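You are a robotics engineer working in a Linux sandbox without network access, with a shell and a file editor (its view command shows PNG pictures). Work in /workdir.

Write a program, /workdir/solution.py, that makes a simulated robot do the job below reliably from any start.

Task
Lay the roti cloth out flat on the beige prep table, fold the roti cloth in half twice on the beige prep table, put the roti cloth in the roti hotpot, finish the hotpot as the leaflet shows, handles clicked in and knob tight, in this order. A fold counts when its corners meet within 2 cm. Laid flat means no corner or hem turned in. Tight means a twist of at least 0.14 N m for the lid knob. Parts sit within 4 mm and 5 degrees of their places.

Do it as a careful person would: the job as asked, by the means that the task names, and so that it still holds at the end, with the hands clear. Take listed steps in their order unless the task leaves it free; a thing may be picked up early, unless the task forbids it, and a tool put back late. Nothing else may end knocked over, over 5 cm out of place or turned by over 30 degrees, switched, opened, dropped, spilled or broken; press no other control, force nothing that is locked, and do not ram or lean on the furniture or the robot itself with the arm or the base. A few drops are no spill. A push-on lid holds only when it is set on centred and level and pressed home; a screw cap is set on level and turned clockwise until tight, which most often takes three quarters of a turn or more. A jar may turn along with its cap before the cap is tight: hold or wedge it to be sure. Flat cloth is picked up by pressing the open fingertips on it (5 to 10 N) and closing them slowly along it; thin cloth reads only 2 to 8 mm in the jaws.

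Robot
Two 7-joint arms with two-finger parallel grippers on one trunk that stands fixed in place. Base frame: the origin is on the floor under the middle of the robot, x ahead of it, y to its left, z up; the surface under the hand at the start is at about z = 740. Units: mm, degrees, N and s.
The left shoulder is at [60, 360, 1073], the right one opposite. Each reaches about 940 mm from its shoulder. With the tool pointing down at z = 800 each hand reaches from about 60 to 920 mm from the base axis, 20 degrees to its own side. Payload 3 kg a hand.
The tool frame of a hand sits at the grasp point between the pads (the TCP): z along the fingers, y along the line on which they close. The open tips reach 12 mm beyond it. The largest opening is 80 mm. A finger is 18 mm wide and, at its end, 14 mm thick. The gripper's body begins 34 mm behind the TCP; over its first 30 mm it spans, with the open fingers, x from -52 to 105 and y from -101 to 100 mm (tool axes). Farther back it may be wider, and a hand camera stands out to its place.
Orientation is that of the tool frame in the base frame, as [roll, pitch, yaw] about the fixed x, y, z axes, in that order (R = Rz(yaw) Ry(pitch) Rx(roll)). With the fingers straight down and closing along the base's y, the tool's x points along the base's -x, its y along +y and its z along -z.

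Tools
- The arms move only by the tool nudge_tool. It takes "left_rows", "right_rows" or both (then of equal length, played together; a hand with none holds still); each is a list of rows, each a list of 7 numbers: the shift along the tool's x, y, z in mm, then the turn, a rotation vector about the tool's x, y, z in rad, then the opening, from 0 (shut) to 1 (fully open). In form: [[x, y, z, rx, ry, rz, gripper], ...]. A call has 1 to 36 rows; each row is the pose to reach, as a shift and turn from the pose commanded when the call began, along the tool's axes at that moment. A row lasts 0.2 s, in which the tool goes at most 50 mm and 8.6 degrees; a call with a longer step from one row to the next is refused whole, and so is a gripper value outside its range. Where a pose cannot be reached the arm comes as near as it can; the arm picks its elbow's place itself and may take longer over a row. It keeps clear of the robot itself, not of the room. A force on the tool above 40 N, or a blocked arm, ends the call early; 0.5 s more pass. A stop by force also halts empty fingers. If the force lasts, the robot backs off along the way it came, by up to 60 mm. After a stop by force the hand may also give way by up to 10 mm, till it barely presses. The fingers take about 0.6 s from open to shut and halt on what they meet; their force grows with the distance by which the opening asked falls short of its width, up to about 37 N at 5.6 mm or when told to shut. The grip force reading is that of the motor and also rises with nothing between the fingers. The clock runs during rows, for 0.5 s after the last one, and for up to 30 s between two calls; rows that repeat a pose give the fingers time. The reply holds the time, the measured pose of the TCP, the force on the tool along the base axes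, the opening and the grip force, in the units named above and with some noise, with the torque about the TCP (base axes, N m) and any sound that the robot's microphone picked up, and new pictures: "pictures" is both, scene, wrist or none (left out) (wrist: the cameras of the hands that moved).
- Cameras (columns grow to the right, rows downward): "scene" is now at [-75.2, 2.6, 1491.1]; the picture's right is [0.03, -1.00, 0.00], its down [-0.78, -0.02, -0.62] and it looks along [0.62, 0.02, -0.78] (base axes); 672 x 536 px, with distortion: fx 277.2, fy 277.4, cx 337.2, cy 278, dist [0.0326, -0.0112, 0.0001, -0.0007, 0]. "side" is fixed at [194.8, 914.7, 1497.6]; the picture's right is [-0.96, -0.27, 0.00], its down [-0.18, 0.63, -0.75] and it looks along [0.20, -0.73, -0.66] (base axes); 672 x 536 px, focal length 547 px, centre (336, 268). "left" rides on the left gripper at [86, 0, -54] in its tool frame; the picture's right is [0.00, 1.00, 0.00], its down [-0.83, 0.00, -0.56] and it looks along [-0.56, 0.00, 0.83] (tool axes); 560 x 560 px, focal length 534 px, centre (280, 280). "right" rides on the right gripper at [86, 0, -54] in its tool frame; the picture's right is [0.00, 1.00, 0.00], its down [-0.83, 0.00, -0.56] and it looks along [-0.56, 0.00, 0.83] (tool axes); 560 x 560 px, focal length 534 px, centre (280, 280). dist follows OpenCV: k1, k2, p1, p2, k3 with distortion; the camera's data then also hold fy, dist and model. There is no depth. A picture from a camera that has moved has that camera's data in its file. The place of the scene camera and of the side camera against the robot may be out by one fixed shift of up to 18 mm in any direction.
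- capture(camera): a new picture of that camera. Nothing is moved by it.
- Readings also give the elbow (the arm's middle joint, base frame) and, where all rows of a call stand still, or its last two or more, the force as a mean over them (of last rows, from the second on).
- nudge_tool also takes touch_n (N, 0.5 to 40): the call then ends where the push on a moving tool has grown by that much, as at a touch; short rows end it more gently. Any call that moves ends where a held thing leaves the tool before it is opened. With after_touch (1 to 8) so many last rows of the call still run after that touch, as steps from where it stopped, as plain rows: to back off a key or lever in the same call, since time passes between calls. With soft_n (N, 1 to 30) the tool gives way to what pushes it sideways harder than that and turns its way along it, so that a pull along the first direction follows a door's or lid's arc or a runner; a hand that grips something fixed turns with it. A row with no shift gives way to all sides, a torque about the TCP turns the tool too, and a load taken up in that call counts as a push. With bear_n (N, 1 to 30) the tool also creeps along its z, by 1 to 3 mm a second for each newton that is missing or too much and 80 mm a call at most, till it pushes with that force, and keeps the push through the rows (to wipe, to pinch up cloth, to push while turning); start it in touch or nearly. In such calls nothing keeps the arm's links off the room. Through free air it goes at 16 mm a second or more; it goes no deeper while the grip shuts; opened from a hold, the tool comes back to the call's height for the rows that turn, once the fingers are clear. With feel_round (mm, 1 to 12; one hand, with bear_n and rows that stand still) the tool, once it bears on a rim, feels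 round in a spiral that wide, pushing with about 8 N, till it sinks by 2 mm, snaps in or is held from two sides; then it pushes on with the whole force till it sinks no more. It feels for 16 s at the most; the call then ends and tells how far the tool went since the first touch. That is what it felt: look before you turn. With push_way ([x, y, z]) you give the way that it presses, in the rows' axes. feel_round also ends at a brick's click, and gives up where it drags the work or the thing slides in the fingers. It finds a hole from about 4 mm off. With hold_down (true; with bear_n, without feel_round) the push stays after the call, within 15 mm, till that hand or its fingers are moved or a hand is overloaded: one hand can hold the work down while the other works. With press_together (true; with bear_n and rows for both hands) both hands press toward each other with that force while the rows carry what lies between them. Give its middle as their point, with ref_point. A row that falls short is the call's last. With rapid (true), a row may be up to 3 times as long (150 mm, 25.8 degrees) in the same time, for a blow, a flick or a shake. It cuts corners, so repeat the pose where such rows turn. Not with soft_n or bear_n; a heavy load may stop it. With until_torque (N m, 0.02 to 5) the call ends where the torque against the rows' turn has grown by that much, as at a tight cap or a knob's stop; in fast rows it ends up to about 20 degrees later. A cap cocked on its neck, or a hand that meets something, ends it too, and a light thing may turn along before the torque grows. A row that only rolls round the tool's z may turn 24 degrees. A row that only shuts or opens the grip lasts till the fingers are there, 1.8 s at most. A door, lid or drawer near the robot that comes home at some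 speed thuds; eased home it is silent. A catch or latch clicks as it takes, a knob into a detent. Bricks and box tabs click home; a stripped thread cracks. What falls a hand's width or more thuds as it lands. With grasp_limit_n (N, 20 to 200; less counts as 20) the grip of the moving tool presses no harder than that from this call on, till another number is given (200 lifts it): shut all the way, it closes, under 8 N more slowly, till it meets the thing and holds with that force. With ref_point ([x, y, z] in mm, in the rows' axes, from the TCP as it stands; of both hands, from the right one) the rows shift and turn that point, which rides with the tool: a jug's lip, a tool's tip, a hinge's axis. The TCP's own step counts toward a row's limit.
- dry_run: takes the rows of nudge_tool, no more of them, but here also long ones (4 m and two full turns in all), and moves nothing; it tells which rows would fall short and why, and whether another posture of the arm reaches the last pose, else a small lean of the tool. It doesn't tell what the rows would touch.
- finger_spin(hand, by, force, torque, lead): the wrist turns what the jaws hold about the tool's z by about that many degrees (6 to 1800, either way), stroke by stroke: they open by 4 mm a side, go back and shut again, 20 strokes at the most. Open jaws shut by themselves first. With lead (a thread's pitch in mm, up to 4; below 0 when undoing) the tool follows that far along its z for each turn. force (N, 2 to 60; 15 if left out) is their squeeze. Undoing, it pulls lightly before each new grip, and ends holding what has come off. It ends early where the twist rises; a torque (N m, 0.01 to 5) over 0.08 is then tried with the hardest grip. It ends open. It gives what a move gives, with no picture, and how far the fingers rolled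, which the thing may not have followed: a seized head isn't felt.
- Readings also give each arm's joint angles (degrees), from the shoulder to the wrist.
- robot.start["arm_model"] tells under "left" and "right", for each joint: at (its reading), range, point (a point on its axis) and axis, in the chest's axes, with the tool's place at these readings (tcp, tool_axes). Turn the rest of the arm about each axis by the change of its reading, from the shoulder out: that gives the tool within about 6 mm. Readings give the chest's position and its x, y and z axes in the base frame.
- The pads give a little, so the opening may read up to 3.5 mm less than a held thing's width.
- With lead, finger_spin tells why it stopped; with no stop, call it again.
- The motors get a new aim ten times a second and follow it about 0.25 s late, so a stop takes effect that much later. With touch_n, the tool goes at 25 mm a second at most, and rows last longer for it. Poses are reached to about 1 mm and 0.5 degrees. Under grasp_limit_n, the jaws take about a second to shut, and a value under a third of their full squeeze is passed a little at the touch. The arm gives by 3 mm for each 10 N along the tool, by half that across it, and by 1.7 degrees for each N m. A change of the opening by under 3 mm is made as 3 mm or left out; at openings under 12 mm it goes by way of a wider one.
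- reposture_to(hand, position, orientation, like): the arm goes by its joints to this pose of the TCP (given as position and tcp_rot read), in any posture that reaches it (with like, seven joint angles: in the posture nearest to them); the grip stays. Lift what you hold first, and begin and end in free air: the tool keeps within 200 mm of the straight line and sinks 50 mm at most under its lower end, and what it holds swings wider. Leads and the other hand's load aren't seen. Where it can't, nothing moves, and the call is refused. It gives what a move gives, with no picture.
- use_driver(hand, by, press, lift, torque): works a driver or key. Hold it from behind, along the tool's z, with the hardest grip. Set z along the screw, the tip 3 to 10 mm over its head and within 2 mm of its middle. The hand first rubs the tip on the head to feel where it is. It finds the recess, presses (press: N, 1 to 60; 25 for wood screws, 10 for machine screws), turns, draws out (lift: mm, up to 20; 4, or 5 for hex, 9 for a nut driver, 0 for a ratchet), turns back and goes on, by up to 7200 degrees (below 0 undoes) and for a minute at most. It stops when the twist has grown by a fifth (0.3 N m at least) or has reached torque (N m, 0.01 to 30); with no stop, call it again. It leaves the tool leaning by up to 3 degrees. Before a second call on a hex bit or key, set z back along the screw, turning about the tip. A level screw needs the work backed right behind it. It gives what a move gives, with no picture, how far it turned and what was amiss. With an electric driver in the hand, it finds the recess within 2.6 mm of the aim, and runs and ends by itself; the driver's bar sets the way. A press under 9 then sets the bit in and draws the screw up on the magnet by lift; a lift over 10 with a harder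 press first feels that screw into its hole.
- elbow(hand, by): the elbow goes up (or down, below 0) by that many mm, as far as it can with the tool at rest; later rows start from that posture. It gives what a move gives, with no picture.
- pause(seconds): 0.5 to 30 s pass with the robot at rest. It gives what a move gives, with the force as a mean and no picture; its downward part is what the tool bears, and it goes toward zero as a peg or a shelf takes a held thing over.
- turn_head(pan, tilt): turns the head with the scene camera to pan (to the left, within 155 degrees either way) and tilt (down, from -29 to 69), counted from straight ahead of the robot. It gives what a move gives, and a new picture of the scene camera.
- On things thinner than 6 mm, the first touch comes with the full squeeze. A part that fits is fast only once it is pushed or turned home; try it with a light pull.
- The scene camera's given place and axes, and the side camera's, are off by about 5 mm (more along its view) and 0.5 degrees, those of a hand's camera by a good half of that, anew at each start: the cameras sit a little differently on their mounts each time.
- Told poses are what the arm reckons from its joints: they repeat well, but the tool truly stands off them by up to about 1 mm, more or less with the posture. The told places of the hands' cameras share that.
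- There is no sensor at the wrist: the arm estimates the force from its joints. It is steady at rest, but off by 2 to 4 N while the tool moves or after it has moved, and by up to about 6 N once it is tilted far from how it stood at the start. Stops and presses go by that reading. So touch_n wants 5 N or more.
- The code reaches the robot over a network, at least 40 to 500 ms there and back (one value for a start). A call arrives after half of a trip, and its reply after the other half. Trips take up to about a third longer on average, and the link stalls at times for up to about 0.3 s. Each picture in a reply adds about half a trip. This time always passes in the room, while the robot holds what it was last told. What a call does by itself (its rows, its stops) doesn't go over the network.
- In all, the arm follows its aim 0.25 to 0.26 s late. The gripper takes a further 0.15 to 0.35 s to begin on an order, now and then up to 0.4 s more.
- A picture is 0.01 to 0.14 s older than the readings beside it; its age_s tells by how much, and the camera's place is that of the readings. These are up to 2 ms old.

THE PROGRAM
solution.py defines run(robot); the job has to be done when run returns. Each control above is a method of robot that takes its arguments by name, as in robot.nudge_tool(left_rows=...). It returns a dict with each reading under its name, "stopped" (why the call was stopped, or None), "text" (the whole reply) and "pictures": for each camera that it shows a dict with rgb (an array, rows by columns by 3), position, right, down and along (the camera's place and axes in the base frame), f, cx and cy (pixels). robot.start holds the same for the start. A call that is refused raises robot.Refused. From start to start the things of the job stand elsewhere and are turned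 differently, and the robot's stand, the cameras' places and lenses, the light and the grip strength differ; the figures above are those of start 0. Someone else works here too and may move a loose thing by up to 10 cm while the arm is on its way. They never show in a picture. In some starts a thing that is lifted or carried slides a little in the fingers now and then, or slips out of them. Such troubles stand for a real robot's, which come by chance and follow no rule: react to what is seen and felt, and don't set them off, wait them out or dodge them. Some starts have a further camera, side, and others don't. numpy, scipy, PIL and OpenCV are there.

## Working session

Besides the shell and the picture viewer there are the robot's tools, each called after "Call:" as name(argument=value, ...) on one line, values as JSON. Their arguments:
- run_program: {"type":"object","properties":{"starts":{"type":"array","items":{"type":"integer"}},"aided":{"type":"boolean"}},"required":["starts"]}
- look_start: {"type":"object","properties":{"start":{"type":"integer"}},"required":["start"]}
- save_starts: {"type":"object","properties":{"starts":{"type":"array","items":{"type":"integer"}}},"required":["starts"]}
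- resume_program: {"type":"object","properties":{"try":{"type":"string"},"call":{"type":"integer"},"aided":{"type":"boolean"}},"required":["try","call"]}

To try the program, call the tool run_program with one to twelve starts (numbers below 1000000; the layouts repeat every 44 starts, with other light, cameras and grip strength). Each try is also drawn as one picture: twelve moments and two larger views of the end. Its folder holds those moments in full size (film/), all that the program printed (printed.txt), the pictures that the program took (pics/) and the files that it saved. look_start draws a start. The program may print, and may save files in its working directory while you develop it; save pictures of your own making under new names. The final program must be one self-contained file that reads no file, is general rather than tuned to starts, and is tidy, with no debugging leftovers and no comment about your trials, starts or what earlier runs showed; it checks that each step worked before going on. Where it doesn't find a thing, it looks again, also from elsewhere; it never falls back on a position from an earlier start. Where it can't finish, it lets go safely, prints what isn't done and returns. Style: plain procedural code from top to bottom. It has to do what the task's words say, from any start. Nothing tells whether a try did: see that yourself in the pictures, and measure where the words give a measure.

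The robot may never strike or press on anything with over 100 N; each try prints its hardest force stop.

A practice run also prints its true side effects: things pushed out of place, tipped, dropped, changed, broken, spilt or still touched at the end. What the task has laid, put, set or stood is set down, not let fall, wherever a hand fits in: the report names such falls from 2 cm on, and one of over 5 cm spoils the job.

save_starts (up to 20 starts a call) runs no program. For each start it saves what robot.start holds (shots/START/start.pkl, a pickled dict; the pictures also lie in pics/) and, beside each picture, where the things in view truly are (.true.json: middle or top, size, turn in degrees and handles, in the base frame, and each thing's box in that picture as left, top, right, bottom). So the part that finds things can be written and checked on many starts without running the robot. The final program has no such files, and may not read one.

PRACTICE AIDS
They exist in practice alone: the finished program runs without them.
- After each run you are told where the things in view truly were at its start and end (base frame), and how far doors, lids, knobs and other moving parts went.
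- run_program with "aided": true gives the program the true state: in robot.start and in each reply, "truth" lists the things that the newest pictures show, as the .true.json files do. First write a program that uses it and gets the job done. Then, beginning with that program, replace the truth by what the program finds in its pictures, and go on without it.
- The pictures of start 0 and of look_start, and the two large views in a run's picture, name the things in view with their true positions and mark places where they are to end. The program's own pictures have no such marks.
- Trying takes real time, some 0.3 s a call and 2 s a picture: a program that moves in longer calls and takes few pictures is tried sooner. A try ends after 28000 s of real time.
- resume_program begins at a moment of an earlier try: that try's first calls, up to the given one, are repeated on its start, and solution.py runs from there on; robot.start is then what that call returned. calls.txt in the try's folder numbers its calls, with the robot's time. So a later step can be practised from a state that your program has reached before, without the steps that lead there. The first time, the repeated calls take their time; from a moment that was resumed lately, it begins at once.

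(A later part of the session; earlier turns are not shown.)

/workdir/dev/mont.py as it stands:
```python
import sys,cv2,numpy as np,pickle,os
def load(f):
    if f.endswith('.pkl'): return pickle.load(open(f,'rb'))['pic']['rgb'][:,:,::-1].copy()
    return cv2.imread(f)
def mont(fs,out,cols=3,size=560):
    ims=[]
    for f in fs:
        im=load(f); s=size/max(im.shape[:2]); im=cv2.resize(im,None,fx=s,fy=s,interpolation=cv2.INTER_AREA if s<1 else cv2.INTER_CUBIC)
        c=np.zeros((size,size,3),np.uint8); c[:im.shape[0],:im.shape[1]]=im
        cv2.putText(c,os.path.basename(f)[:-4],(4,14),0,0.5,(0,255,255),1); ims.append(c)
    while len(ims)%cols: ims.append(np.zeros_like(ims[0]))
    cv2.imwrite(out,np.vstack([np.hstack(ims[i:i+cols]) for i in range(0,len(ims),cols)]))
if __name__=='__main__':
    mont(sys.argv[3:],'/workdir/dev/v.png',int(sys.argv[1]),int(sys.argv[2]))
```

View /workdir/dev/v.png

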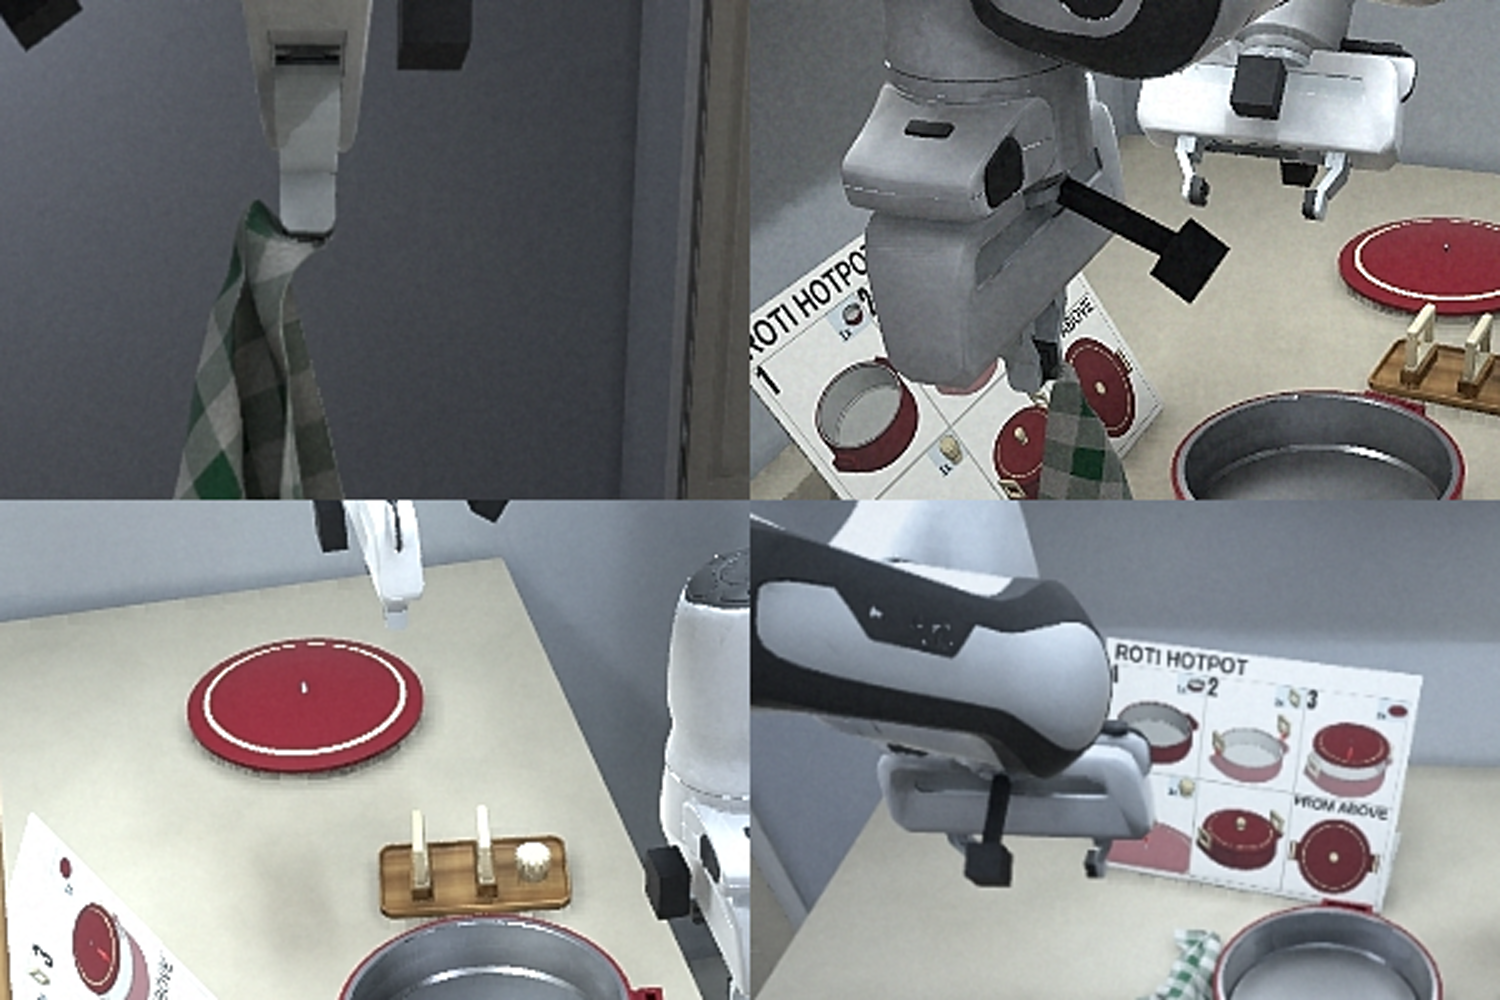

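```bash
cd /workdir; cat > dev/lib1.py <<'E'
import numpy as np
import cv2
from scipy.spatial.transform import Rotation

TABLE = 740.0
TIP = 12.0
SHOULDER = {"left": np.array([60.0, 360.0, 1073.0]), "right": np.array([60.0, -360.0, 1073.0])}
YAW_MIDDLE = {"left": -45.0, "right": 45.0}
CAMERA_AT = np.array([86.0, 0.0, -54.0])
CAMERA_ALONG = np.array([-0.5616, 0.0, 0.8274])
FLIP = np.diag([-1.0, 1.0, -1.0])
now = {}
grip = {}
world = {}

def unit(v):
    v = np.asarray(v, float)
    return v / max(np.linalg.norm(v), 1e-9)
def heading(v):
    return float(np.degrees(np.arctan2(v[1], v[0])))
def toward(angle):
    return np.array([np.cos(np.radians(angle)), np.sin(np.radians(angle))])
def wrap(angle, period=360.0):
    return (angle + period / 2) % period - period / 2
def axes(pose):
    return Rotation.from_euler("ZYX", pose[3:6], degrees=True).as_matrix() @ FLIP
def wrist_yaw(hand, place, yaw):
    middle = heading(np.asarray(place[:2]) - SHOULDER[hand][:2]) + YAW_MIDDLE[hand]
    return middle + wrap(yaw - middle)
def make_pose(hand, place, z, yaw, tilt=0.0, roll=0.0):
    return np.array([place[0], place[1], z, wrist_yaw(hand, place, yaw), tilt, roll])
def tip_pose(hand, place, height, yaw, tilt=0.0, roll=0.0):
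    pose = make_pose(hand, place, TABLE + height + 7 * abs(np.sin(np.radians(tilt))), yaw, tilt, roll)
    pose[:3] -= TIP * axes(pose)[:, 2]
    return pose
def camera_pose(hand, target, distance, yaw, tilt):
    pose = make_pose(hand, target, target[2], yaw, tilt)
    pose[:3] -= axes(pose) @ (CAMERA_AT + distance * CAMERA_ALONG)
    pose[3] = wrist_yaw(hand, pose, yaw)
    return pose
def pose_of(hand):
    matrix = Rotation.from_euler("xyz", now[hand + "_tcp_rot"], degrees=True).as_matrix()
    place = now[hand + "_position"]
    return make_pose(hand, place, place[2], *Rotation.from_matrix(matrix @ FLIP).as_euler("ZYX", degrees=True))
def shifted(pose, x=0.0, y=0.0, z=0.0):
    return pose + np.array([x, y, z, 0, 0, 0])
def at_height(pose, z):
    return shifted(pose, z=z - pose[2])
def note(reply):
    now.update(reply)
    return reply
def move(robot, paths, step=45.0, hold=0, gaps=None, **options):
    paths = {hand: np.vstack([pose_of(hand), path]) for hand, path in paths.items()}
    legs = np.max([np.maximum(np.linalg.norm(np.diff(p[:, :3], axis=0), axis=1) / step,
                              np.linalg.norm(np.diff(p[:, 3:], axis=0), axis=1) / 7.5) for p in paths.values()], axis=0)
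    marks = np.concatenate([[0], np.cumsum(np.ceil(legs + 1e-6))])
    ticks = np.arange(1, marks[-1] + 1)
    if legs[-1] > 1:
        ticks = np.insert(ticks, len(ticks) - 1, marks[-1] - 0.25)
    ticks = np.concatenate([ticks, np.full(hold, marks[-1])])
    for hand, gap in (gaps or {}).items():
        grip[hand] = gap / 80.0
    tracks = {hand: np.array([np.interp(ticks, marks, column) for column in path.T]).T for hand, path in paths.items()}
    base = {hand: path[0] for hand, path in paths.items()}
    for first in range(0, len(ticks), 36):
        rows = {}
        for hand, track in tracks.items():
            frame = axes(base[hand])
            rows[hand + "_rows"] = [(frame.T @ (p[:3] - base[hand][:3])).tolist()
                                    + Rotation.from_matrix(frame.T @ axes(p)).as_rotvec().tolist() + [grip[hand]]
                                    for p in track[first:first + 36]]
            base[hand] = track[first:first + 36][-1]
        if note(robot.nudge_tool(**rows, **options))["stopped"]:
            print('stopped:', now['stopped'])
            return False
    for hand in paths:
        e = np.linalg.norm(pose_of(hand)[:3] - paths[hand][-1][:3])
        if e > 4: print(hand, 'off by', round(e, 1), pose_of(hand).round(1), paths[hand][-1].round(1))
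    return True
def nudge(robot, hand, rows, **options):
    grip[hand] = float(rows[-1][6])
    return note(robot.nudge_tool(**{hand + "_rows": np.asarray(rows, float).tolist()}, **options))
def still(gap, count=1):
    return [[0, 0, 0, 0, 0, 0, gap / 80.0]] * count
E
cat > dev/dbg.py <<'E'
import pickle, builtins
def print(*a,**k):
    with open('log.txt','a') as f: builtins.print(*a,file=f,**k)
def begin(robot):
    note(robot.start)
    for h in ('left','right'): grip[h]=0. if now[h+'_finger_gap']<12 else now[h+'_finger_gap']/80
    world['n']=0
def snap(robot,c,name=None):
    r=note(robot.capture(camera=c)); p=r['pictures'][c]
    world['n']+=1
    pickle.dump({'pic':p,'truth':r.get('truth'),'last':{k:v for k,v in now.items() if k not in('pictures','text','truth')}},open(f'{world["n"]:02d}_{name or c}.pkl','wb'))
    return p
def truth(name,key='centre'):
    return [t for t in now['truth'] if t['name']==name and key in t]
def st(h,tag=''):
    print(f"{tag} t={now['time_s']} {h[0]} {pose_of(h).round(1).tolist()} F={now[h+'_ft_force']} gap={now[h+'_finger_gap']} gf={now[h+'_grasp_force']}")
def cl(tag=''):
    t=truth('roti cloth')
    if t: t=t[0]; print(tag,'cloth',np.array(t['own_corners']).astype(int).tolist(),'top',t['top_z'],'open',t['lies_open'])
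    return t
def pinch(robot,h,xy,yaw,tilt=0,gap=30,n=8,bear=7):
    p=tip_pose(h,xy,5,yaw,tilt)
    move(robot,{h:[at_height(p,max(min(pose_of(h)[2],900),800)),p]},gaps={h:gap})
    t=now['time_s']
    kw={'push_way':(axes(p).T@[0,0,-1.]).tolist()} if tilt else {}
    nudge(robot,h,still(gap,2)+[still(gap*(1-(k+1)/n))[0] for k in range(n)]+still(0,2),bear_n=bear,**kw)
    st(h,f'pinched {now["time_s"]-t:.1f}s')
def over(robot,h,c,name,dist=450,yaw=0,tilt=30):
    move(robot,{h:[at_height(pose_of(h),max(pose_of(h)[2],830)),camera_pose(h,[c[0],c[1],740],dist,yaw,tilt)]},gaps={h:80}); snap(robot,h,name); return cl(name)
E
cat > dev/e6.py <<'E'
def run(robot):
    begin(robot)
    C=np.array([594.,314]); u=unit([-.85,.5]); v=unit([.5,.85])
    move(robot,{'right':[make_pose('right',[480,150],950,235,25)]})
    pinch(robot,'right',C+u*28+v*12,235,25)
    snap(robot,'right','pinched')
    # lay direction u, hem along v
    S=np.array([290.,330]); 
    def both(s,h,span,tl=0): return {'right':tip_pose('right',S-u*s,h,235,tl),'left':tip_pose('left',S-u*s+v*span,h,100,0)}
    def path(*ws): return {h:[w[h] for w in ws] for h in ('left','right')}
    move(robot,path(both(260,300,190,25),both(260,300,205,25)),step=30,hold=2); st('left'); st('right')
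    snap(robot,'scene','hang'); snap(robot,'side','hang');cl('hang')
    move(robot,path(both(240,250,205,25),both(20,25,205,10),both(0,8,205,10)),step=25); st('left'); st('right')
    move(robot,path(both(0,8,205,10)),gaps={'left':30,'right':30},hold=2)
    move(robot,path(both(0,80,205,10)))
    move(robot,{'right':[make_pose('right',[400,-50],1000,200,0)]})
    over(robot,'left',S-u*110+v*100,'laid')
E
cat dev/lib1.py dev/dbg.py dev/e6.py > solution.py
cat > dev/show.sh <<'E'
cd /workdir; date; d=$(ls -d runs/*/ | tail -1); echo $d; cat $d/log.txt; tail -n 3 $d/calls.txt
E
```

```text
(no output)
```

Call:
resume_program(try="runs/009_start8", call=7, aided=true)

```text
start 8: the program ran to its end; ended at 46 s after 13 calls; force stops 0; side effects: none; picture: runs/010_start8/film.png
truly, at the start (base frame, mm): roti cloth middle [398.0, 225.0, 752.0], its own corners [[312.0, 236.0, 741.0], [356.0, 271.0, 770.0], [520.0, 300.0, 741.0], [416.0, 121.0, 741.0]], 35% lying open; beige prep table top [645.0, -80.0, 740.0], turned -90.0 degrees; roti hotpot top [469.0, 8.0, 752.0], turned 131.0 degrees; roti hotpot middle [469.0, 8.0, 775.0], turned 131.0 degrees; hotpot lid middle [517.0, -590.0, 758.0], turned 147.0 degrees; lid knob middle [382.0, -284.0, 758.0], turned -97.0 degrees; hotpot handle middle [430.0, -290.0, 778.0], turned -97.0 degrees; hotpot handle middle [493.0, -297.0, 778.0], turned -97.0 degrees; handle tray middle [442.0, -291.0, 750.0], turned -97.0 degrees; hotpot leaflet middle [806.0, 83.0, 873.0], turned -94.0 degrees
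truly, at the end (base frame, mm): roti cloth middle [518.0, 410.0, 751.0], its own corners [[496.0, 338.0, 741.0], [605.0, 398.0, 758.0], [375.0, 528.0, 754.0], [615.0, 413.0, 757.0]], 31% lying open; roti hotpot top [469.0, 8.0, 752.0], turned 131.0 degrees; roti hotpot middle [469.0, 8.0, 775.0], turned 131.0 degrees; hotpot lid middle [517.0, -590.0, 758.0], turned 147.0 degrees; lid knob middle [382.0, -284.0, 758.0], turned -97.0 degrees; hotpot handle middle [430.0, -290.0, 778.0], turned -97.0 degrees; hotpot handle middle [493.0, -297.0, 778.0], turned -97.0 degrees; handle tray middle [442.0, -291.0, 750.0], turned -97.0 degrees
```

```bash
cd /workdir; . dev/show.sh; python3 dev/mont.py 2 560 $d/*.pkl
```

```text
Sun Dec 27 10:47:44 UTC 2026
runs/010_start8/
right off by 152.7 [ 5.570e+02  3.048e+02  9.078e+02  2.351e+02  2.500e+01 -1.000e-01] [573.  334.4 758.8 235.   25.    0. ]
pinched 3.2s t=27.2 r [557.6, 304.5, 882.5, 235.1, 25.1, -0.1] F=[-0.3, -1.2, 1.3] gap=0.0 gf=28.5
 t=31.1 l [618.1, 374.4, 1051.7, 99.8, -0.3, 0.0] F=[0.0, 0.0, 0.3] gap=1.8 gf=37.1
 t=31.1 r [510.8, 194.9, 1053.4, 235.1, 25.1, -0.1] F=[-0.9, -1.0, -0.8] gap=0.0 gf=28.3
hang cloth [[512, 322, 741], [655, 388, 801], [613, 400, 1051], [654, 403, 805]] top 1051.0 open 0.17
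 t=36.1 l [394.0, 505.0, 759.2, 100.2, 0.2, 0.0] F=[0.3, -0.8, 1.5] gap=1.8 gf=37.5
 t=36.1 r [289.2, 327.2, 760.8, 234.6, 10.0, 0.2] F=[1.0, -1.6, 0.7] gap=0.0 gf=28.6
laid cloth [[496, 338, 741], [605, 398, 758], [375, 528, 754], [615, 413, 757]] top 769.0 open 0.31
18 41.4 s nudge_tool
19 45.9 s nudge_tool
20 46.0 s capture
```

View /workdir/dev/v.png

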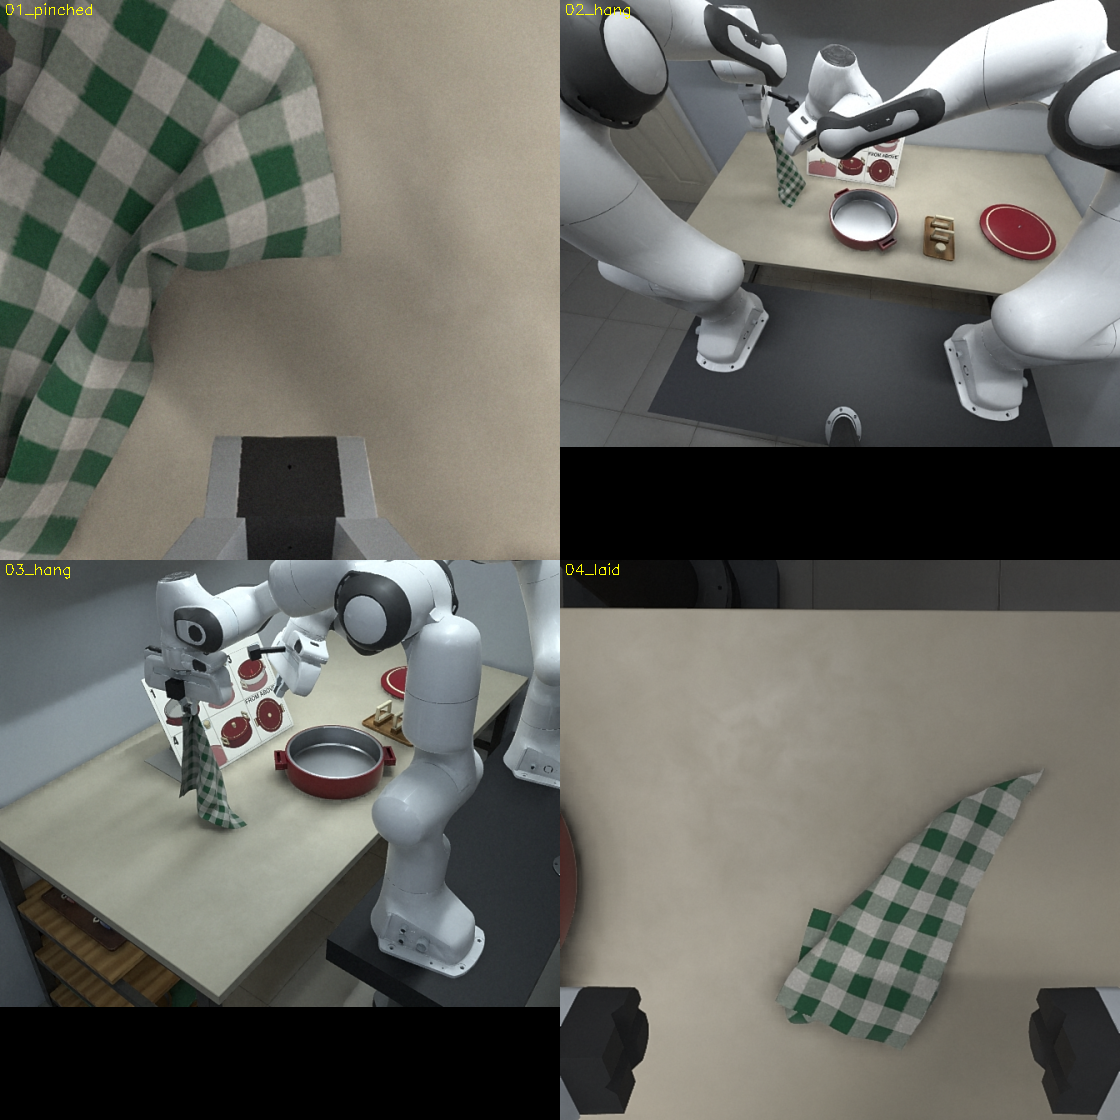

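```bash
cd /workdir; cat > dev/e7.py <<'E'
def dry(robot,h,poses):
    b=pose_of(h); F=axes(b)
    rows=[(F.T@(p[:3]-b[:3])).tolist()+Rotation.from_matrix(F.T@axes(p)).as_rotvec().tolist()+[1] for p in poses]
    return robot.dry_run(**{h+'_rows':rows})['text']
def run(robot):
    begin(robot)
    move(robot,{'left':[make_pose('left',[200,700],1100,60)]})
    move(robot,{'right':[make_pose('right',[450,100],900,235,0)]}); st('right'); print(now['right_joint angles'],now['right_elbow'])
    for z in (5,250):
      for tilt in (0,15,30):
        ps=[tip_pose('right',SHOULDER['right'][:2]+toward(55)*r,z,235,tilt) for r in range(700,940,10)]
        t=dry(robot,'right',ps); print(z,tilt,t)
    move(robot,{'right':[tip_pose('right',SHOULDER['right'][:2]+toward(62)*780,100,235,25),tip_pose('right',SHOULDER['right'][:2]+toward(62)*900,100,235,25)]}); print(now['text'])
E
cat dev/lib1.py dev/dbg.py dev/e7.py > solution.py
```

```text
(no output)
```

Call:
run_program(starts=[0])

```text
start 0: the program ran to its end; ended at 17 s after 9 calls; force stops 0; side effects: none; picture: runs/011_start0/film.png
truly, at the start (base frame, mm): roti cloth middle [502.0, 112.0, 754.0], its own corners [[405.0, 108.0, 741.0], [485.0, 157.0, 741.0], [635.0, 146.0, 741.0], [540.0, 54.0, 803.0]], 29% lying open; beige prep table top [645.0, -180.0, 740.0], turned -90.0 degrees; roti hotpot top [487.0, -90.0, 752.0], turned 168.0 degrees; roti hotpot middle [487.0, -90.0, 775.0], turned 168.0 degrees; hotpot lid middle [488.0, -652.0, 758.0], turned 89.0 degrees; lid knob middle [350.0, -384.0, 758.0], turned -96.0 degrees; hotpot handle middle [398.0, -389.0, 778.0], turned -96.0 degrees; hotpot handle middle [462.0, -395.0, 778.0], turned -96.0 degrees; handle tray middle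 [410.0, -390.0, 750.0], turned -96.0 degrees; hotpot leaflet middle [807.0, -46.0, 873.0], turned -92.0 degrees
truly, at the end (base frame, mm): roti cloth middle [502.0, 112.0, 754.0], its own corners [[405.0, 108.0, 741.0], [485.0, 157.0, 741.0], [635.0, 146.0, 741.0], [540.0, 54.0, 803.0]], 29% lying open; roti hotpot top [487.0, -90.0, 752.0], turned 168.0 degrees; roti hotpot middle [487.0, -90.0, 775.0], turned 168.0 degrees; hotpot lid middle [488.0, -652.0, 758.0], turned 89.0 degrees; lid knob middle [350.0, -384.0, 758.0], turned -96.0 degrees; hotpot handle middle [398.0, -389.0, 778.0], turned -96.0 degrees; hotpot handle middle [462.0, -395.0, 778.0], turned -96.0 degrees
```

```bash
cd /workdir; . dev/show.sh
```

```text
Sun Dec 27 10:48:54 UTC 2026
runs/011_start0/
 t=11.6 r [449.8, 99.8, 900.2, 235.2, -0.1, 0.1] F=[0.2, 0.1, -1.5] gap=80.0 gf=0.0
[18.2, 26.1, 33.1, 114.8, -20.2, 44.8, -172.0] [237.1, -253.9, 1326.0]
5 0 right hand would fall short: row 12, 13, 14, 15, 16, 17, 18, 19, 20, 21, 22, 23, 24 (row 12: the arm is stretched; short by 11.0 mm and 0.0 degrees; no clear posture reaches the last pose from here)
5 15 right hand would fall short: row 17, 18, 19, 20, 21, 22, 23, 24 (row 17: the arm is stretched; short by 12.0 mm and 0.0 degrees; no clear posture reaches the last pose from here)
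5 30 right hand would fall short: row 20, 21, 22, 23, 24 (row 20: the arm is stretched; short by 8.0 mm and 0.0 degrees; no clear posture reaches the last pose from here)
250 0 right hand would fall short: row 11, 12, 13, 14, 15, 16, 17, 18, 19, 20, 21, 22, 23, 24 (row 11: the arm is stretched; short by 5.0 mm and 0.0 degrees; no clear posture reaches the last pose from here)
250 15 right hand would fall short: row 17, 18, 19, 20, 21, 22, 23, 24 (row 17: the arm is stretched; short by 7.0 mm and 0.0 degrees; no clear posture reaches the last pose from here)
250 30 right hand would fall short: row 22, 23, 24 (row 22: the arm is stretched; short by 8.0 mm and 0.0 degrees; no clear posture reaches the last pose from here)
right off by 12.2 [ 4.751e+02  4.192e+02  8.549e+02  2.347e+02  2.530e+01 -3.000e-01] [479.6 430.5 853.8 235.   25.    0. ]
time_s: 16.7
left_position: [200.5, 699.8, 1100.5]
left_tcp_rot: [179.9, 0.0, -120.0]
left_ft_force: [2.0, -0.2, 1.2]
left_torque: [-0.03, 0.16, -0.17]
left_finger_gap: 80.0
left_grasp_force: 0.0
left_joint angles: [-23.4, -43.0, -37.4, 145.3, -25.8, 73.0, 15.4]
left_elbow: [-113.9, 340.1, 1349.0]
right_position: [475.1, 419.2, 854.9]
right_tcp_rot: [-179.7, -25.3, 54.7]
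right_ft_force: [-0.8, -0.8, -1.6]
right_torque: [0.17, -0.07, -0.03]
right_finger_gap: 80.0
right_grasp_force: 0.1
right_joint angles: [56.5, 82.7, 22.9, 25.2, -29.8, 49.4, -165.4]
right_elbow: [211.9, -72.9, 1038.1]
right hand out of reach, approached as far as the arm can: row 10 (row 10: the arm is stretched; short by 13.0 mm and 0.0 degrees)
right joints allow a turn about the tool's z of: [290.0, -40.0]
chest position: [0.0, -0.1, 1072.9]
chest axes: [[1.0, 0.0, 0.0], [0.0, 1.0, 0.0001], [0.0, -0.0001, 1.0]]
head pan, tilt: [1.7, 51.6]
7 13.3 s dry_run
8 13.6 s dry_run
9 16.7 s nudge_tool
```

```bash
cd /workdir; python3 - <<'E'
s=open('dev/lib1.py').read()
s=s.replace("if e > 4: print(hand, 'off by', round(e, 1), pose_of(hand).round(1), paths[hand][-1].round(1))","if e > 4: print(hand, 'off by', round(e, 1), pose_of(hand).round(1).tolist(), paths[hand][-1].round(1).tolist(), [l for l in now['text'].split('\\n') if 'reach' in l])")
open('dev/lib1.py','w').write(s)
E
cat > dev/e8.py <<'E'
def run(robot):
    begin(robot)
    C=np.array([520.,300]); u=unit([-1,-.15]); v=unit([.1,-1])
    pinch(robot,'left',C+u*27+v*14,-84,gap=26)
    snap(robot,'left','pinched')
    p=pose_of('left')
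    move(robot,{'left':[shifted(p,z=10),make_pose('left',[400,510],765,-95)]},step=25); st('left')
    move(robot,{'right':[camera_pose('right',[440,290,740],330,55,15)]}); snap(robot,'right','drag'); cl()
E
cat dev/lib1.py dev/dbg.py dev/e8.py > solution.py
```

```text
(no output)
```

Call:
run_program(starts=[8], aided=true)

```text
start 8: the program ran to its end; ended at 16 s after 6 calls; force stops 0; side effects: none; picture: runs/012_start8/film.png
truly, at the start (base frame, mm): roti cloth middle [398.0, 225.0, 752.0], its own corners [[312.0, 236.0, 741.0], [356.0, 271.0, 770.0], [520.0, 300.0, 741.0], [416.0, 121.0, 741.0]], 35% lying open; beige prep table top [645.0, -80.0, 740.0], turned -90.0 degrees; roti hotpot top [469.0, 8.0, 752.0], turned 131.0 degrees; roti hotpot middle [469.0, 8.0, 775.0], turned 131.0 degrees; hotpot lid middle [517.0, -590.0, 758.0], turned 147.0 degrees; lid knob middle [382.0, -284.0, 758.0], turned -97.0 degrees; hotpot handle middle [430.0, -290.0, 778.0], turned -97.0 degrees; hotpot handle middle [493.0, -297.0, 778.0], turned -97.0 degrees; handle tray middle [442.0, -291.0, 750.0], turned -97.0 degrees; hotpot leaflet middle [806.0, 83.0, 873.0], turned -94.0 degrees
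truly, at the end (base frame, mm): roti cloth middle [399.0, 226.0, 752.0], its own corners [[312.0, 236.0, 741.0], [356.0, 273.0, 770.0], [526.0, 300.0, 741.0], [416.0, 121.0, 741.0]], 36% lying open; roti hotpot top [469.0, 8.0, 752.0], turned 131.0 degrees; roti hotpot middle [469.0, 8.0, 775.0], turned 131.0 degrees; hotpot lid middle [517.0, -590.0, 758.0], turned 147.0 degrees; lid knob middle [382.0, -284.0, 758.0], turned -97.0 degrees; hotpot handle middle [430.0, -290.0, 778.0], turned -97.0 degrees; hotpot handle middle [493.0, -297.0, 778.0], turned -97.0 degrees; hotpot leaflet middle [806.0, 83.0, 873.0], turned -94.0 degrees
```

```bash
cd /workdir; . dev/show.sh; python3 dev/vis.py 1 220 1.3 $d/02*.pkl; cp dev/v.png dev/v2.png; python3 dev/mont.py 2 570 $d/01*.pkl dev/v2.png
```

```text
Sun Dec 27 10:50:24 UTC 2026
runs/012_start8/
pinched 5.2s t=9.3 l [495.4, 281.3, 753.7, -84.2, 0.1, 0.1] F=[0.7, 0.1, 6.1] gap=0.0 gf=28.9
 t=12.6 l [398.9, 509.7, 762.1, -94.7, -0.2, 0.2] F=[0.9, -1.5, 0.0] gap=0.0 gf=28.4
 cloth [[312, 236, 741], [356, 273, 770], [526, 300, 741], [416, 121, 741]] top 782.0 open 0.36
4 12.6 s nudge_tool
5 16.1 s nudge_tool
6 16.2 s capture
```

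View /workdir/dev/v.png

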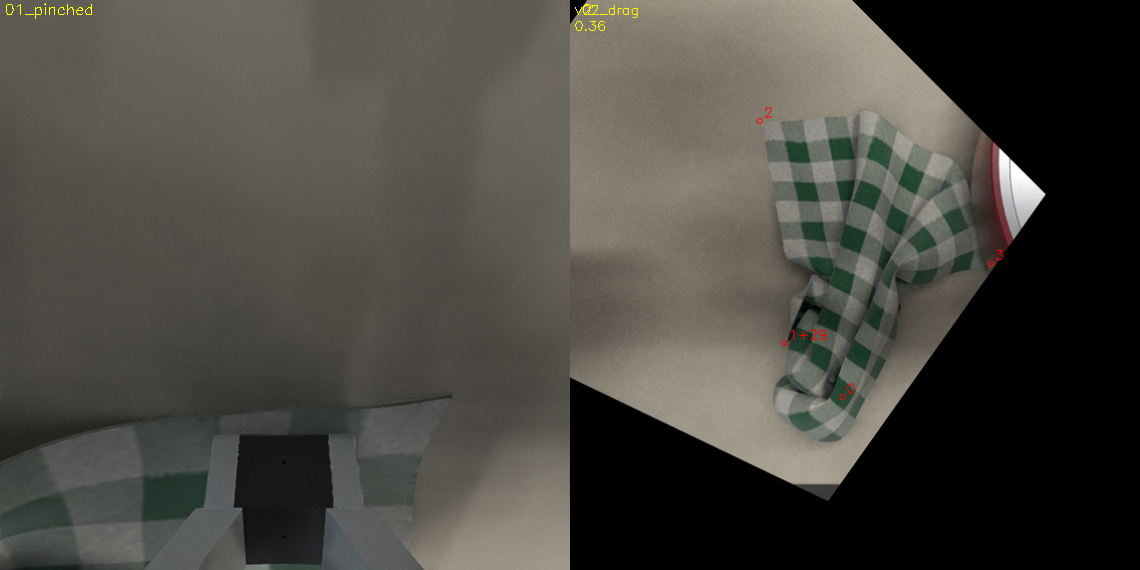

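```bash
cd /workdir; cat > dev/e8.py <<'E'
def run(robot):
    begin(robot)
    p=pose_of('left')
    move(robot,{'left':[shifted(p,z=10),make_pose('left',[370,520],765,20)]},step=25); st('left')
    move(robot,{'right':[camera_pose('right',[440,290,740],330,55,15)]}); snap(robot,'right','drag'); cl()
E
cat dev/lib1.py dev/dbg.py dev/e8.py > solution.py
```

```text
(no output)
```

Call:
resume_program(try="runs/009_start8", call=4, aided=true)

```text
start 8: the program ran to its end; ended at 16 s after 3 calls; force stops 0; side effects: roti cloth is still touched; picture: runs/013_start8/film.png
truly, at the start (base frame, mm): roti cloth middle [398.0, 225.0, 752.0], its own corners [[312.0, 236.0, 741.0], [356.0, 271.0, 770.0], [520.0, 300.0, 741.0], [416.0, 121.0, 741.0]], 35% lying open; beige prep table top [645.0, -80.0, 740.0], turned -90.0 degrees; roti hotpot top [469.0, 8.0, 752.0], turned 131.0 degrees; roti hotpot middle [469.0, 8.0, 775.0], turned 131.0 degrees; hotpot lid middle [517.0, -590.0, 758.0], turned 147.0 degrees; lid knob middle [382.0, -284.0, 758.0], turned -97.0 degrees; hotpot handle middle [430.0, -290.0, 778.0], turned -97.0 degrees; hotpot handle middle [493.0, -297.0, 778.0], turned -97.0 degrees; handle tray middle [442.0, -291.0, 750.0], turned -97.0 degrees; hotpot leaflet middle [806.0, 83.0, 873.0], turned -94.0 degrees
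truly, at the end (base frame, mm): roti cloth middle [359.0, 384.0, 751.0], its own corners [[312.0, 262.0, 741.0], [284.0, 337.0, 760.0], [397.0, 530.0, 763.0], [485.0, 351.0, 741.0]], 45% lying open; roti hotpot top [469.0, 8.0, 752.0], turned 131.0 degrees; roti hotpot middle [469.0, 8.0, 775.0], turned 131.0 degrees; hotpot lid middle [517.0, -590.0, 758.0], turned 147.0 degrees; lid knob middle [382.0, -284.0, 758.0], turned -97.0 degrees; hotpot handle middle [430.0, -290.0, 778.0], turned -97.0 degrees; hotpot handle middle [493.0, -297.0, 778.0], turned -97.0 degrees; hotpot leaflet middle [806.0, 83.0, 873.0], turned -94.0 degrees
```

```bash
cd /workdir; . dev/show.sh; python3 dev/vis.py 1 220 1.3 $d/01*.pkl
```

```text
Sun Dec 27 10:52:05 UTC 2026
runs/013_start8/
 t=12.1 l [369.5, 520.4, 763.7, 20.1, 0.1, 0.1] F=[0.5, -1.1, 0.5] gap=1.8 gf=37.1
 cloth [[312, 262, 741], [284, 337, 760], [397, 530, 763], [485, 351, 741]] top 777.0 open 0.44
5 12.1 s nudge_tool
6 15.5 s nudge_tool
7 15.6 s capture
```

View /workdir/dev/v.png

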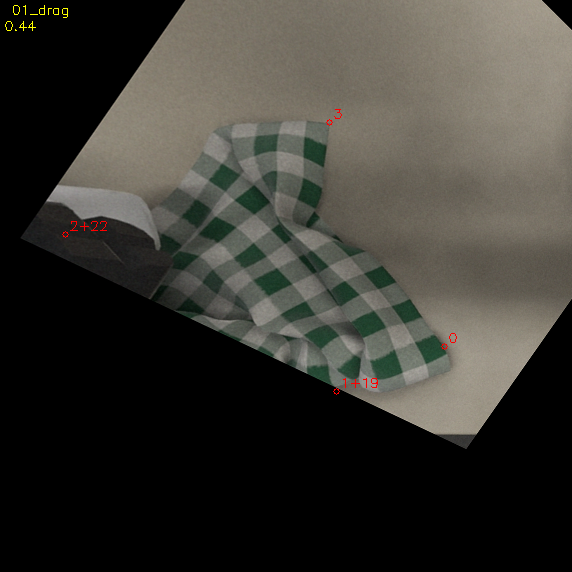

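```bash
cd /workdir; cat > dev/e8.py <<'E'
def run(robot):
    begin(robot)
    move(robot,{'left':[make_pose('left',[380,550],765,-20)]},step=25); st('left')
    snap(robot,'right','drag'); c=cl()
    C=np.array(c['own_corners'][3][:2])
    move(robot,{'right':[make_pose('right',[480,150],950,235,25)]})
    pinch(robot,'right',C+np.array([-30,27]),241,22,gap=36)
    snap(robot,'right','pinched')
    u=unit([-.85,.5]); v=unit([.5,.85])
    S=np.array([290.,330]); 
    def both(s,h,span,tl=0): return {'right':tip_pose('right',S-u*s,h,235,tl),'left':tip_pose('left',S-u*s+v*span,h,-20,0)}
    def path(*ws): return {h:[w[h] for w in ws] for h in ('left','right')}
    move(robot,path(both(230,300,190,20),both(230,300,200,20)),step=30,hold=2); st('left'); st('right')
    snap(robot,'side','hang');cl('hang')
    move(robot,path(both(230,250,200,20),both(20,25,200,10),both(0,8,200,10)),step=25); st('left'); st('right')
    move(robot,path(both(0,8,200,10)),gaps={'left':30,'right':30},hold=2)
    move(robot,path(both(0,80,200,10)))
    move(robot,{'right':[make_pose('right',[400,-50],1000,200,0)]})
    over(robot,'left',S-u*110+v*100,'laid')
E
cat dev/lib1.py dev/dbg.py dev/e8.py > solution.py
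```

```text
(no output)
```

Call:
resume_program(try="runs/013_start8", call=7, aided=true)

```text
start 8: the program ran to its end; ended at 50 s after 14 calls; force stops 0; side effects: none; picture: runs/014_start8/film.png
truly, at the start (base frame, mm): roti cloth middle [398.0, 225.0, 752.0], its own corners [[312.0, 236.0, 741.0], [356.0, 271.0, 770.0], [520.0, 300.0, 741.0], [416.0, 121.0, 741.0]], 35% lying open; beige prep table top [645.0, -80.0, 740.0], turned -90.0 degrees; roti hotpot top [469.0, 8.0, 752.0], turned 131.0 degrees; roti hotpot middle [469.0, 8.0, 775.0], turned 131.0 degrees; hotpot lid middle [517.0, -590.0, 758.0], turned 147.0 degrees; lid knob middle [382.0, -284.0, 758.0], turned -97.0 degrees; hotpot handle middle [430.0, -290.0, 778.0], turned -97.0 degrees; hotpot handle middle [493.0, -297.0, 778.0], turned -97.0 degrees; handle tray middle [442.0, -291.0, 750.0], turned -97.0 degrees; hotpot leaflet middle [806.0, 83.0, 873.0], turned -94.0 degrees
truly, at the end (base frame, mm): roti cloth middle [489.0, 433.0, 752.0], its own corners [[431.0, 415.0, 741.0], [590.0, 433.0, 760.0], [402.0, 520.0, 787.0], [582.0, 426.0, 770.0]], 31% lying open; roti hotpot top [469.0, 8.0, 752.0], turned 131.0 degrees; roti hotpot middle [469.0, 8.0, 775.0], turned 131.0 degrees; hotpot lid middle [517.0, -590.0, 758.0], turned 147.0 degrees; lid knob middle [382.0, -284.0, 758.0], turned -97.0 degrees; hotpot handle middle [430.0, -290.0, 778.0], turned -97.0 degrees; hotpot handle middle [493.0, -297.0, 778.0], turned -97.0 degrees; handle tray middle [442.0, -291.0, 750.0], turned -97.0 degrees
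```

```bash
cd /workdir; . dev/show.sh; python3 dev/mont.py 2 560 $d/*.pkl
```

```text
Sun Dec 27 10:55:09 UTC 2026
runs/014_start8/
 t=17.8 l [380.1, 549.3, 764.9, -19.7, 0.4, 0.2] F=[-1.7, -0.6, 0.4] gap=1.8 gf=37.2
 cloth [[298, 309, 741], [274, 388, 769], [409, 539, 763], [477, 397, 741]] top 777.0 open 0.43
right off by 143.0 [445.3, 409.2, 901.3, 240.6, 22.1, 0.0] [444.8, 420.1, 758.7, 241.0, 22.0, 0.0] ['right hand out of reach, approached as far as the arm can: row 7 (row 7: the arm would meet the other arm; short by 11.0 mm and 0.0 degrees)']
pinched 4.6s t=30.7 r [445.7, 408.9, 859.2, 240.6, 22.0, -0.1] F=[-1.2, -0.5, 0.8] gap=0.0 gf=29.2
 t=35.9 l [588.7, 386.2, 1053.3, -20.1, 0.0, -0.1] F=[-0.6, -0.1, 0.7] gap=1.8 gf=37.5
 t=35.9 r [485.8, 210.0, 1054.0, 235.6, 20.0, 0.3] F=[-0.1, 0.0, -1.5] gap=0.0 gf=28.8
hang cloth [[454, 387, 741], [651, 402, 812], [617, 375, 1052], [638, 397, 807]] top 1052.0 open 0.18
 t=40.6 l [392.7, 502.0, 759.0, -20.1, 0.0, -0.1] F=[1.2, -0.4, 3.5] gap=1.8 gf=36.6
 t=40.6 r [289.1, 330.2, 761.4, 234.7, 10.1, -0.2] F=[-0.3, -0.9, 0.2] gap=0.0 gf=29.0
laid cloth [[431, 415, 741], [590, 433, 760], [402, 520, 787], [582, 426, 770]] top 787.0 open 0.31
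19 46.0 s nudge_tool
20 49.6 s nudge_tool
21 49.8 s capture
```

View /workdir/dev/v.png

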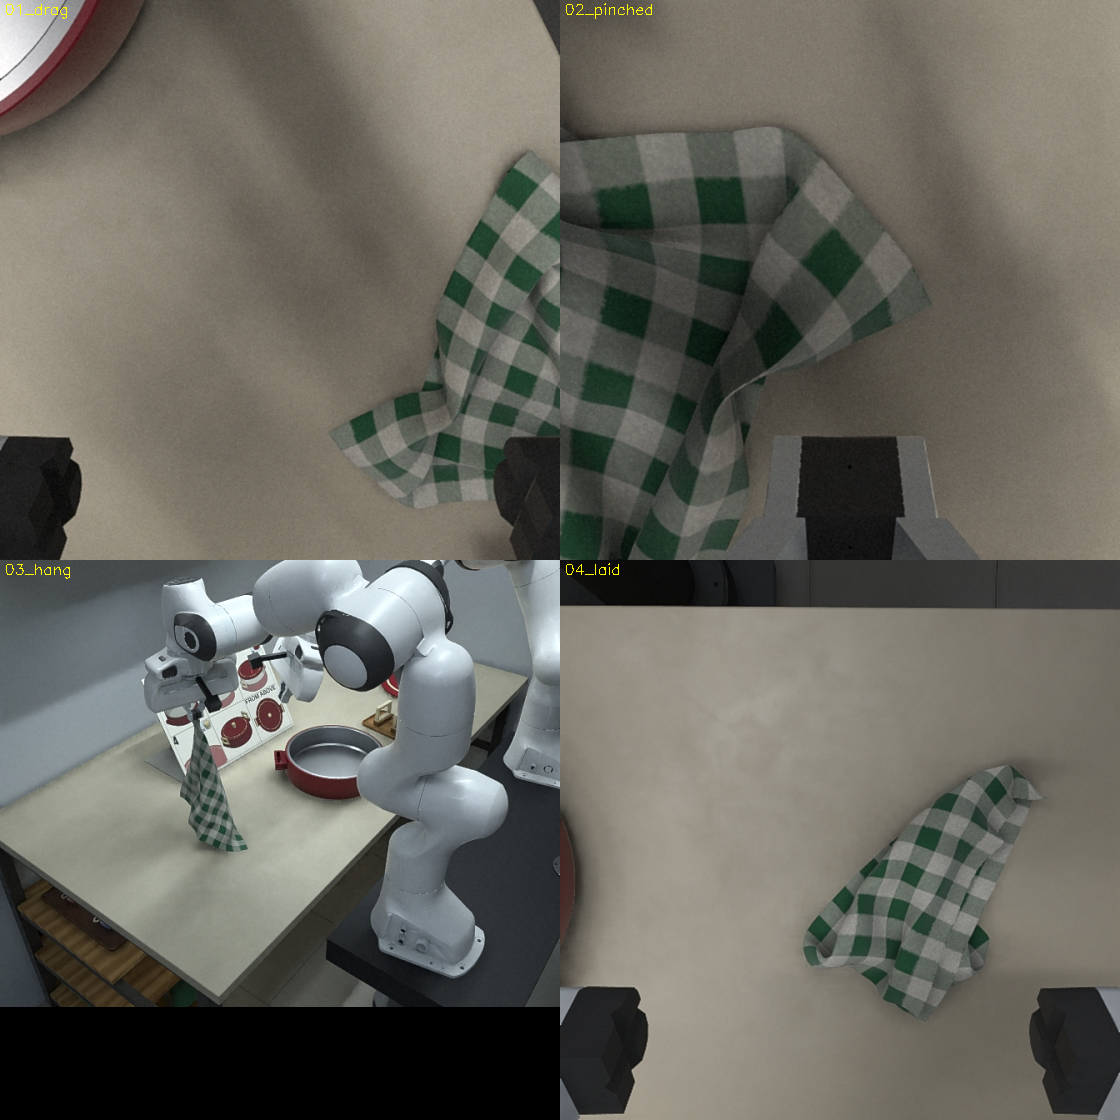

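```bash
cd /workdir; cat > dev/e8.py <<'E'
def run(robot):
    begin(robot)
    move(robot,{'right':[make_pose('right',[480,-100],1000,200,0)]})
    pinch(robot,'left',np.array([675,265])+[-16,-33],0,gap=40,bear=9)
    snap(robot,'left','pinched')
    move(robot,{'left':[shifted(pose_of('left'),z=8),make_pose('left',[640,295],765,0),make_pose('left',[640,305],765,-80)]},step=20); st('left')
    snap(robot,'scene'); c=cl()
    C=np.array(c['own_corners'][3][:2])
    move(robot,{'right':[make_pose('right',C+[-15,32],850,222,0)]})
    snap(robot,'right')
    pinch(robot,'right',C+np.array([-15,34]),222,0,gap=40,bear=9)
    snap(robot,'right','pinched')
    u=unit([-1,.25]); v=unit([.25,1])
    S=np.array([300.,300]); 
    def both(s,h,span,tl=0): return {'right':tip_pose('right',S-u*s,h,250,tl),'left':tip_pose('left',S-u*s+v*span,h,-90,0)}
    def path(*ws): return {h:[w[h] for w in ws] for h in ('left','right')}
    move(robot,{h:[shifted(pose_of(h),z=150)] for h in ('left','right')},step=30)
    move(robot,path(both(260,280,195,15),both(260,280,200,15)),step=30,hold=2); st('left'); st('right')
    snap(robot,'side','hang');cl('hang')
    move(robot,path(both(260,240,200,15),both(20,25,200,0),both(0,8,200,0)),step=25); st('left'); st('right')
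    move(robot,path(both(0,8,200,0)),gaps={'left':30,'right':30},hold=2)
    move(robot,path(both(0,80,200,0)))
    move(robot,{'right':[make_pose('right',[400,-50],1000,200,0)]})
    over(robot,'left',S-u*110+v*100,'laid')
E
cat dev/lib1.py dev/dbg.py dev/e8.py > solution.py
```

```text
(no output)
```

Call:
run_program(starts=[5], aided=true)

```text
start 5: the program crashed; ended at 0 s after 1 calls; force stops 0; side effects: none; picture: runs/015_start5/film.png
truly, at the start (base frame, mm): roti cloth middle [552.0, 181.0, 753.0], its own corners [[446.0, 172.0, 741.0], [514.0, 250.0, 741.0], [675.0, 265.0, 741.0], [617.0, 69.0, 741.0]], 39% lying open; beige prep table top [645.0, -130.0, 740.0], turned -90.0 degrees; roti hotpot top [472.0, -30.0, 752.0], turned -146.0 degrees; roti hotpot middle [472.0, -30.0, 775.0], turned -146.0 degrees; hotpot lid middle [459.0, -643.0, 758.0], turned -175.0 degrees; lid knob middle [399.0, -344.0, 758.0], turned -97.0 degrees; hotpot handle middle [446.0, -349.0, 778.0], turned -97.0 degrees; hotpot handle middle [510.0, -356.0, 778.0], turned -97.0 degrees; handle tray middle [458.0, -350.0, 750.0], turned -97.0 degrees; hotpot leaflet middle [804.0, 44.0, 873.0], turned -90.0 degrees
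truly, at the end (base frame, mm): roti cloth middle [552.0, 181.0, 753.0], its own corners [[446.0, 172.0, 741.0], [514.0, 250.0, 741.0], [675.0, 265.0, 741.0], [617.0, 69.0, 741.0]], 39% lying open; beige prep table top [645.0, -130.0, 740.0], turned -90.0 degrees; roti hotpot top [472.0, -30.0, 752.0], turned -146.0 degrees; roti hotpot middle [472.0, -30.0, 775.0], turned -146.0 degrees; hotpot lid middle [459.0, -643.0, 758.0], turned -175.0 degrees; lid knob middle [399.0, -344.0, 758.0], turned -97.0 degrees; hotpot handle middle [446.0, -349.0, 778.0], turned -97.0 degrees; hotpot handle middle [510.0, -356.0, 778.0], turned -97.0 degrees; handle tray middle [458.0, -350.0, 750.0], turned -97.0 degrees; hotpot leaflet middle [804.0, 44.0, 873.0], turned -90.0 degrees
Traceback (most recent call last):
  File "solution.py", line 116, in run
    move(robot,{'right':[make_pose('right',[480,-100],1000,200,0)]})
    ~~~~^^^^^^^^^^^^^^^^^^^^^^^^^^^^^^^^^^^^^^^^^^^^^^^^^^^^^^^^^^^^
  File "solution.py", line 73, in move
    if note(robot.nudge_tool(**rows, **options))["stopped"]:
            ~~~~~~~~~~~~~~~~^^^^^^^^^^^^^^^^^^^
Refused: 1.00125 is not a number from 0 to 1
```

```bash
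cd /workdir; . dev/show.sh; python3 dev/mont.py 3 500 $d/*.pkl
```

```text
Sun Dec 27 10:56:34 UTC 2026
runs/015_start5/cat: runs/015_start5//log.txt: No such file or directory
tail: cannot open 'runs/015_start5//calls.txt' for reading: No such file or directory
Traceback (most recent call last):
  File "/workdir/dev/mont.py", line 14, in <module>
    mont(sys.argv[3:],'/workdir/dev/v.png',int(sys.argv[1]),int(sys.argv[2]))
    ~~~~^^^^^^^^^^^^^^^^^^^^^^^^^^^^^^^^^^^^^^^^^^^^^^^^^^^^^^^^^^^^^^^^^^^^^
  File "/workdir/dev/mont.py", line 8, in mont
    im=load(f); s=size/max(im.shape[:2]); im=cv2.resize(im,None,fx=s,fy=s,interpolation=cv2.INTER_AREA if s<1 else cv2.INTER_CUBIC)
  File "/workdir/dev/mont.py", line 3, in load
    if f.endswith('.pkl'): return pickle.load(open(f,'rb'))['pic']['rgb'][:,:,::-1].copy()
                                              ~~~~^^^^^^^^
FileNotFoundError: [Errno 2] No such file or directory: 'runs/015_start5//*.pkl'
```

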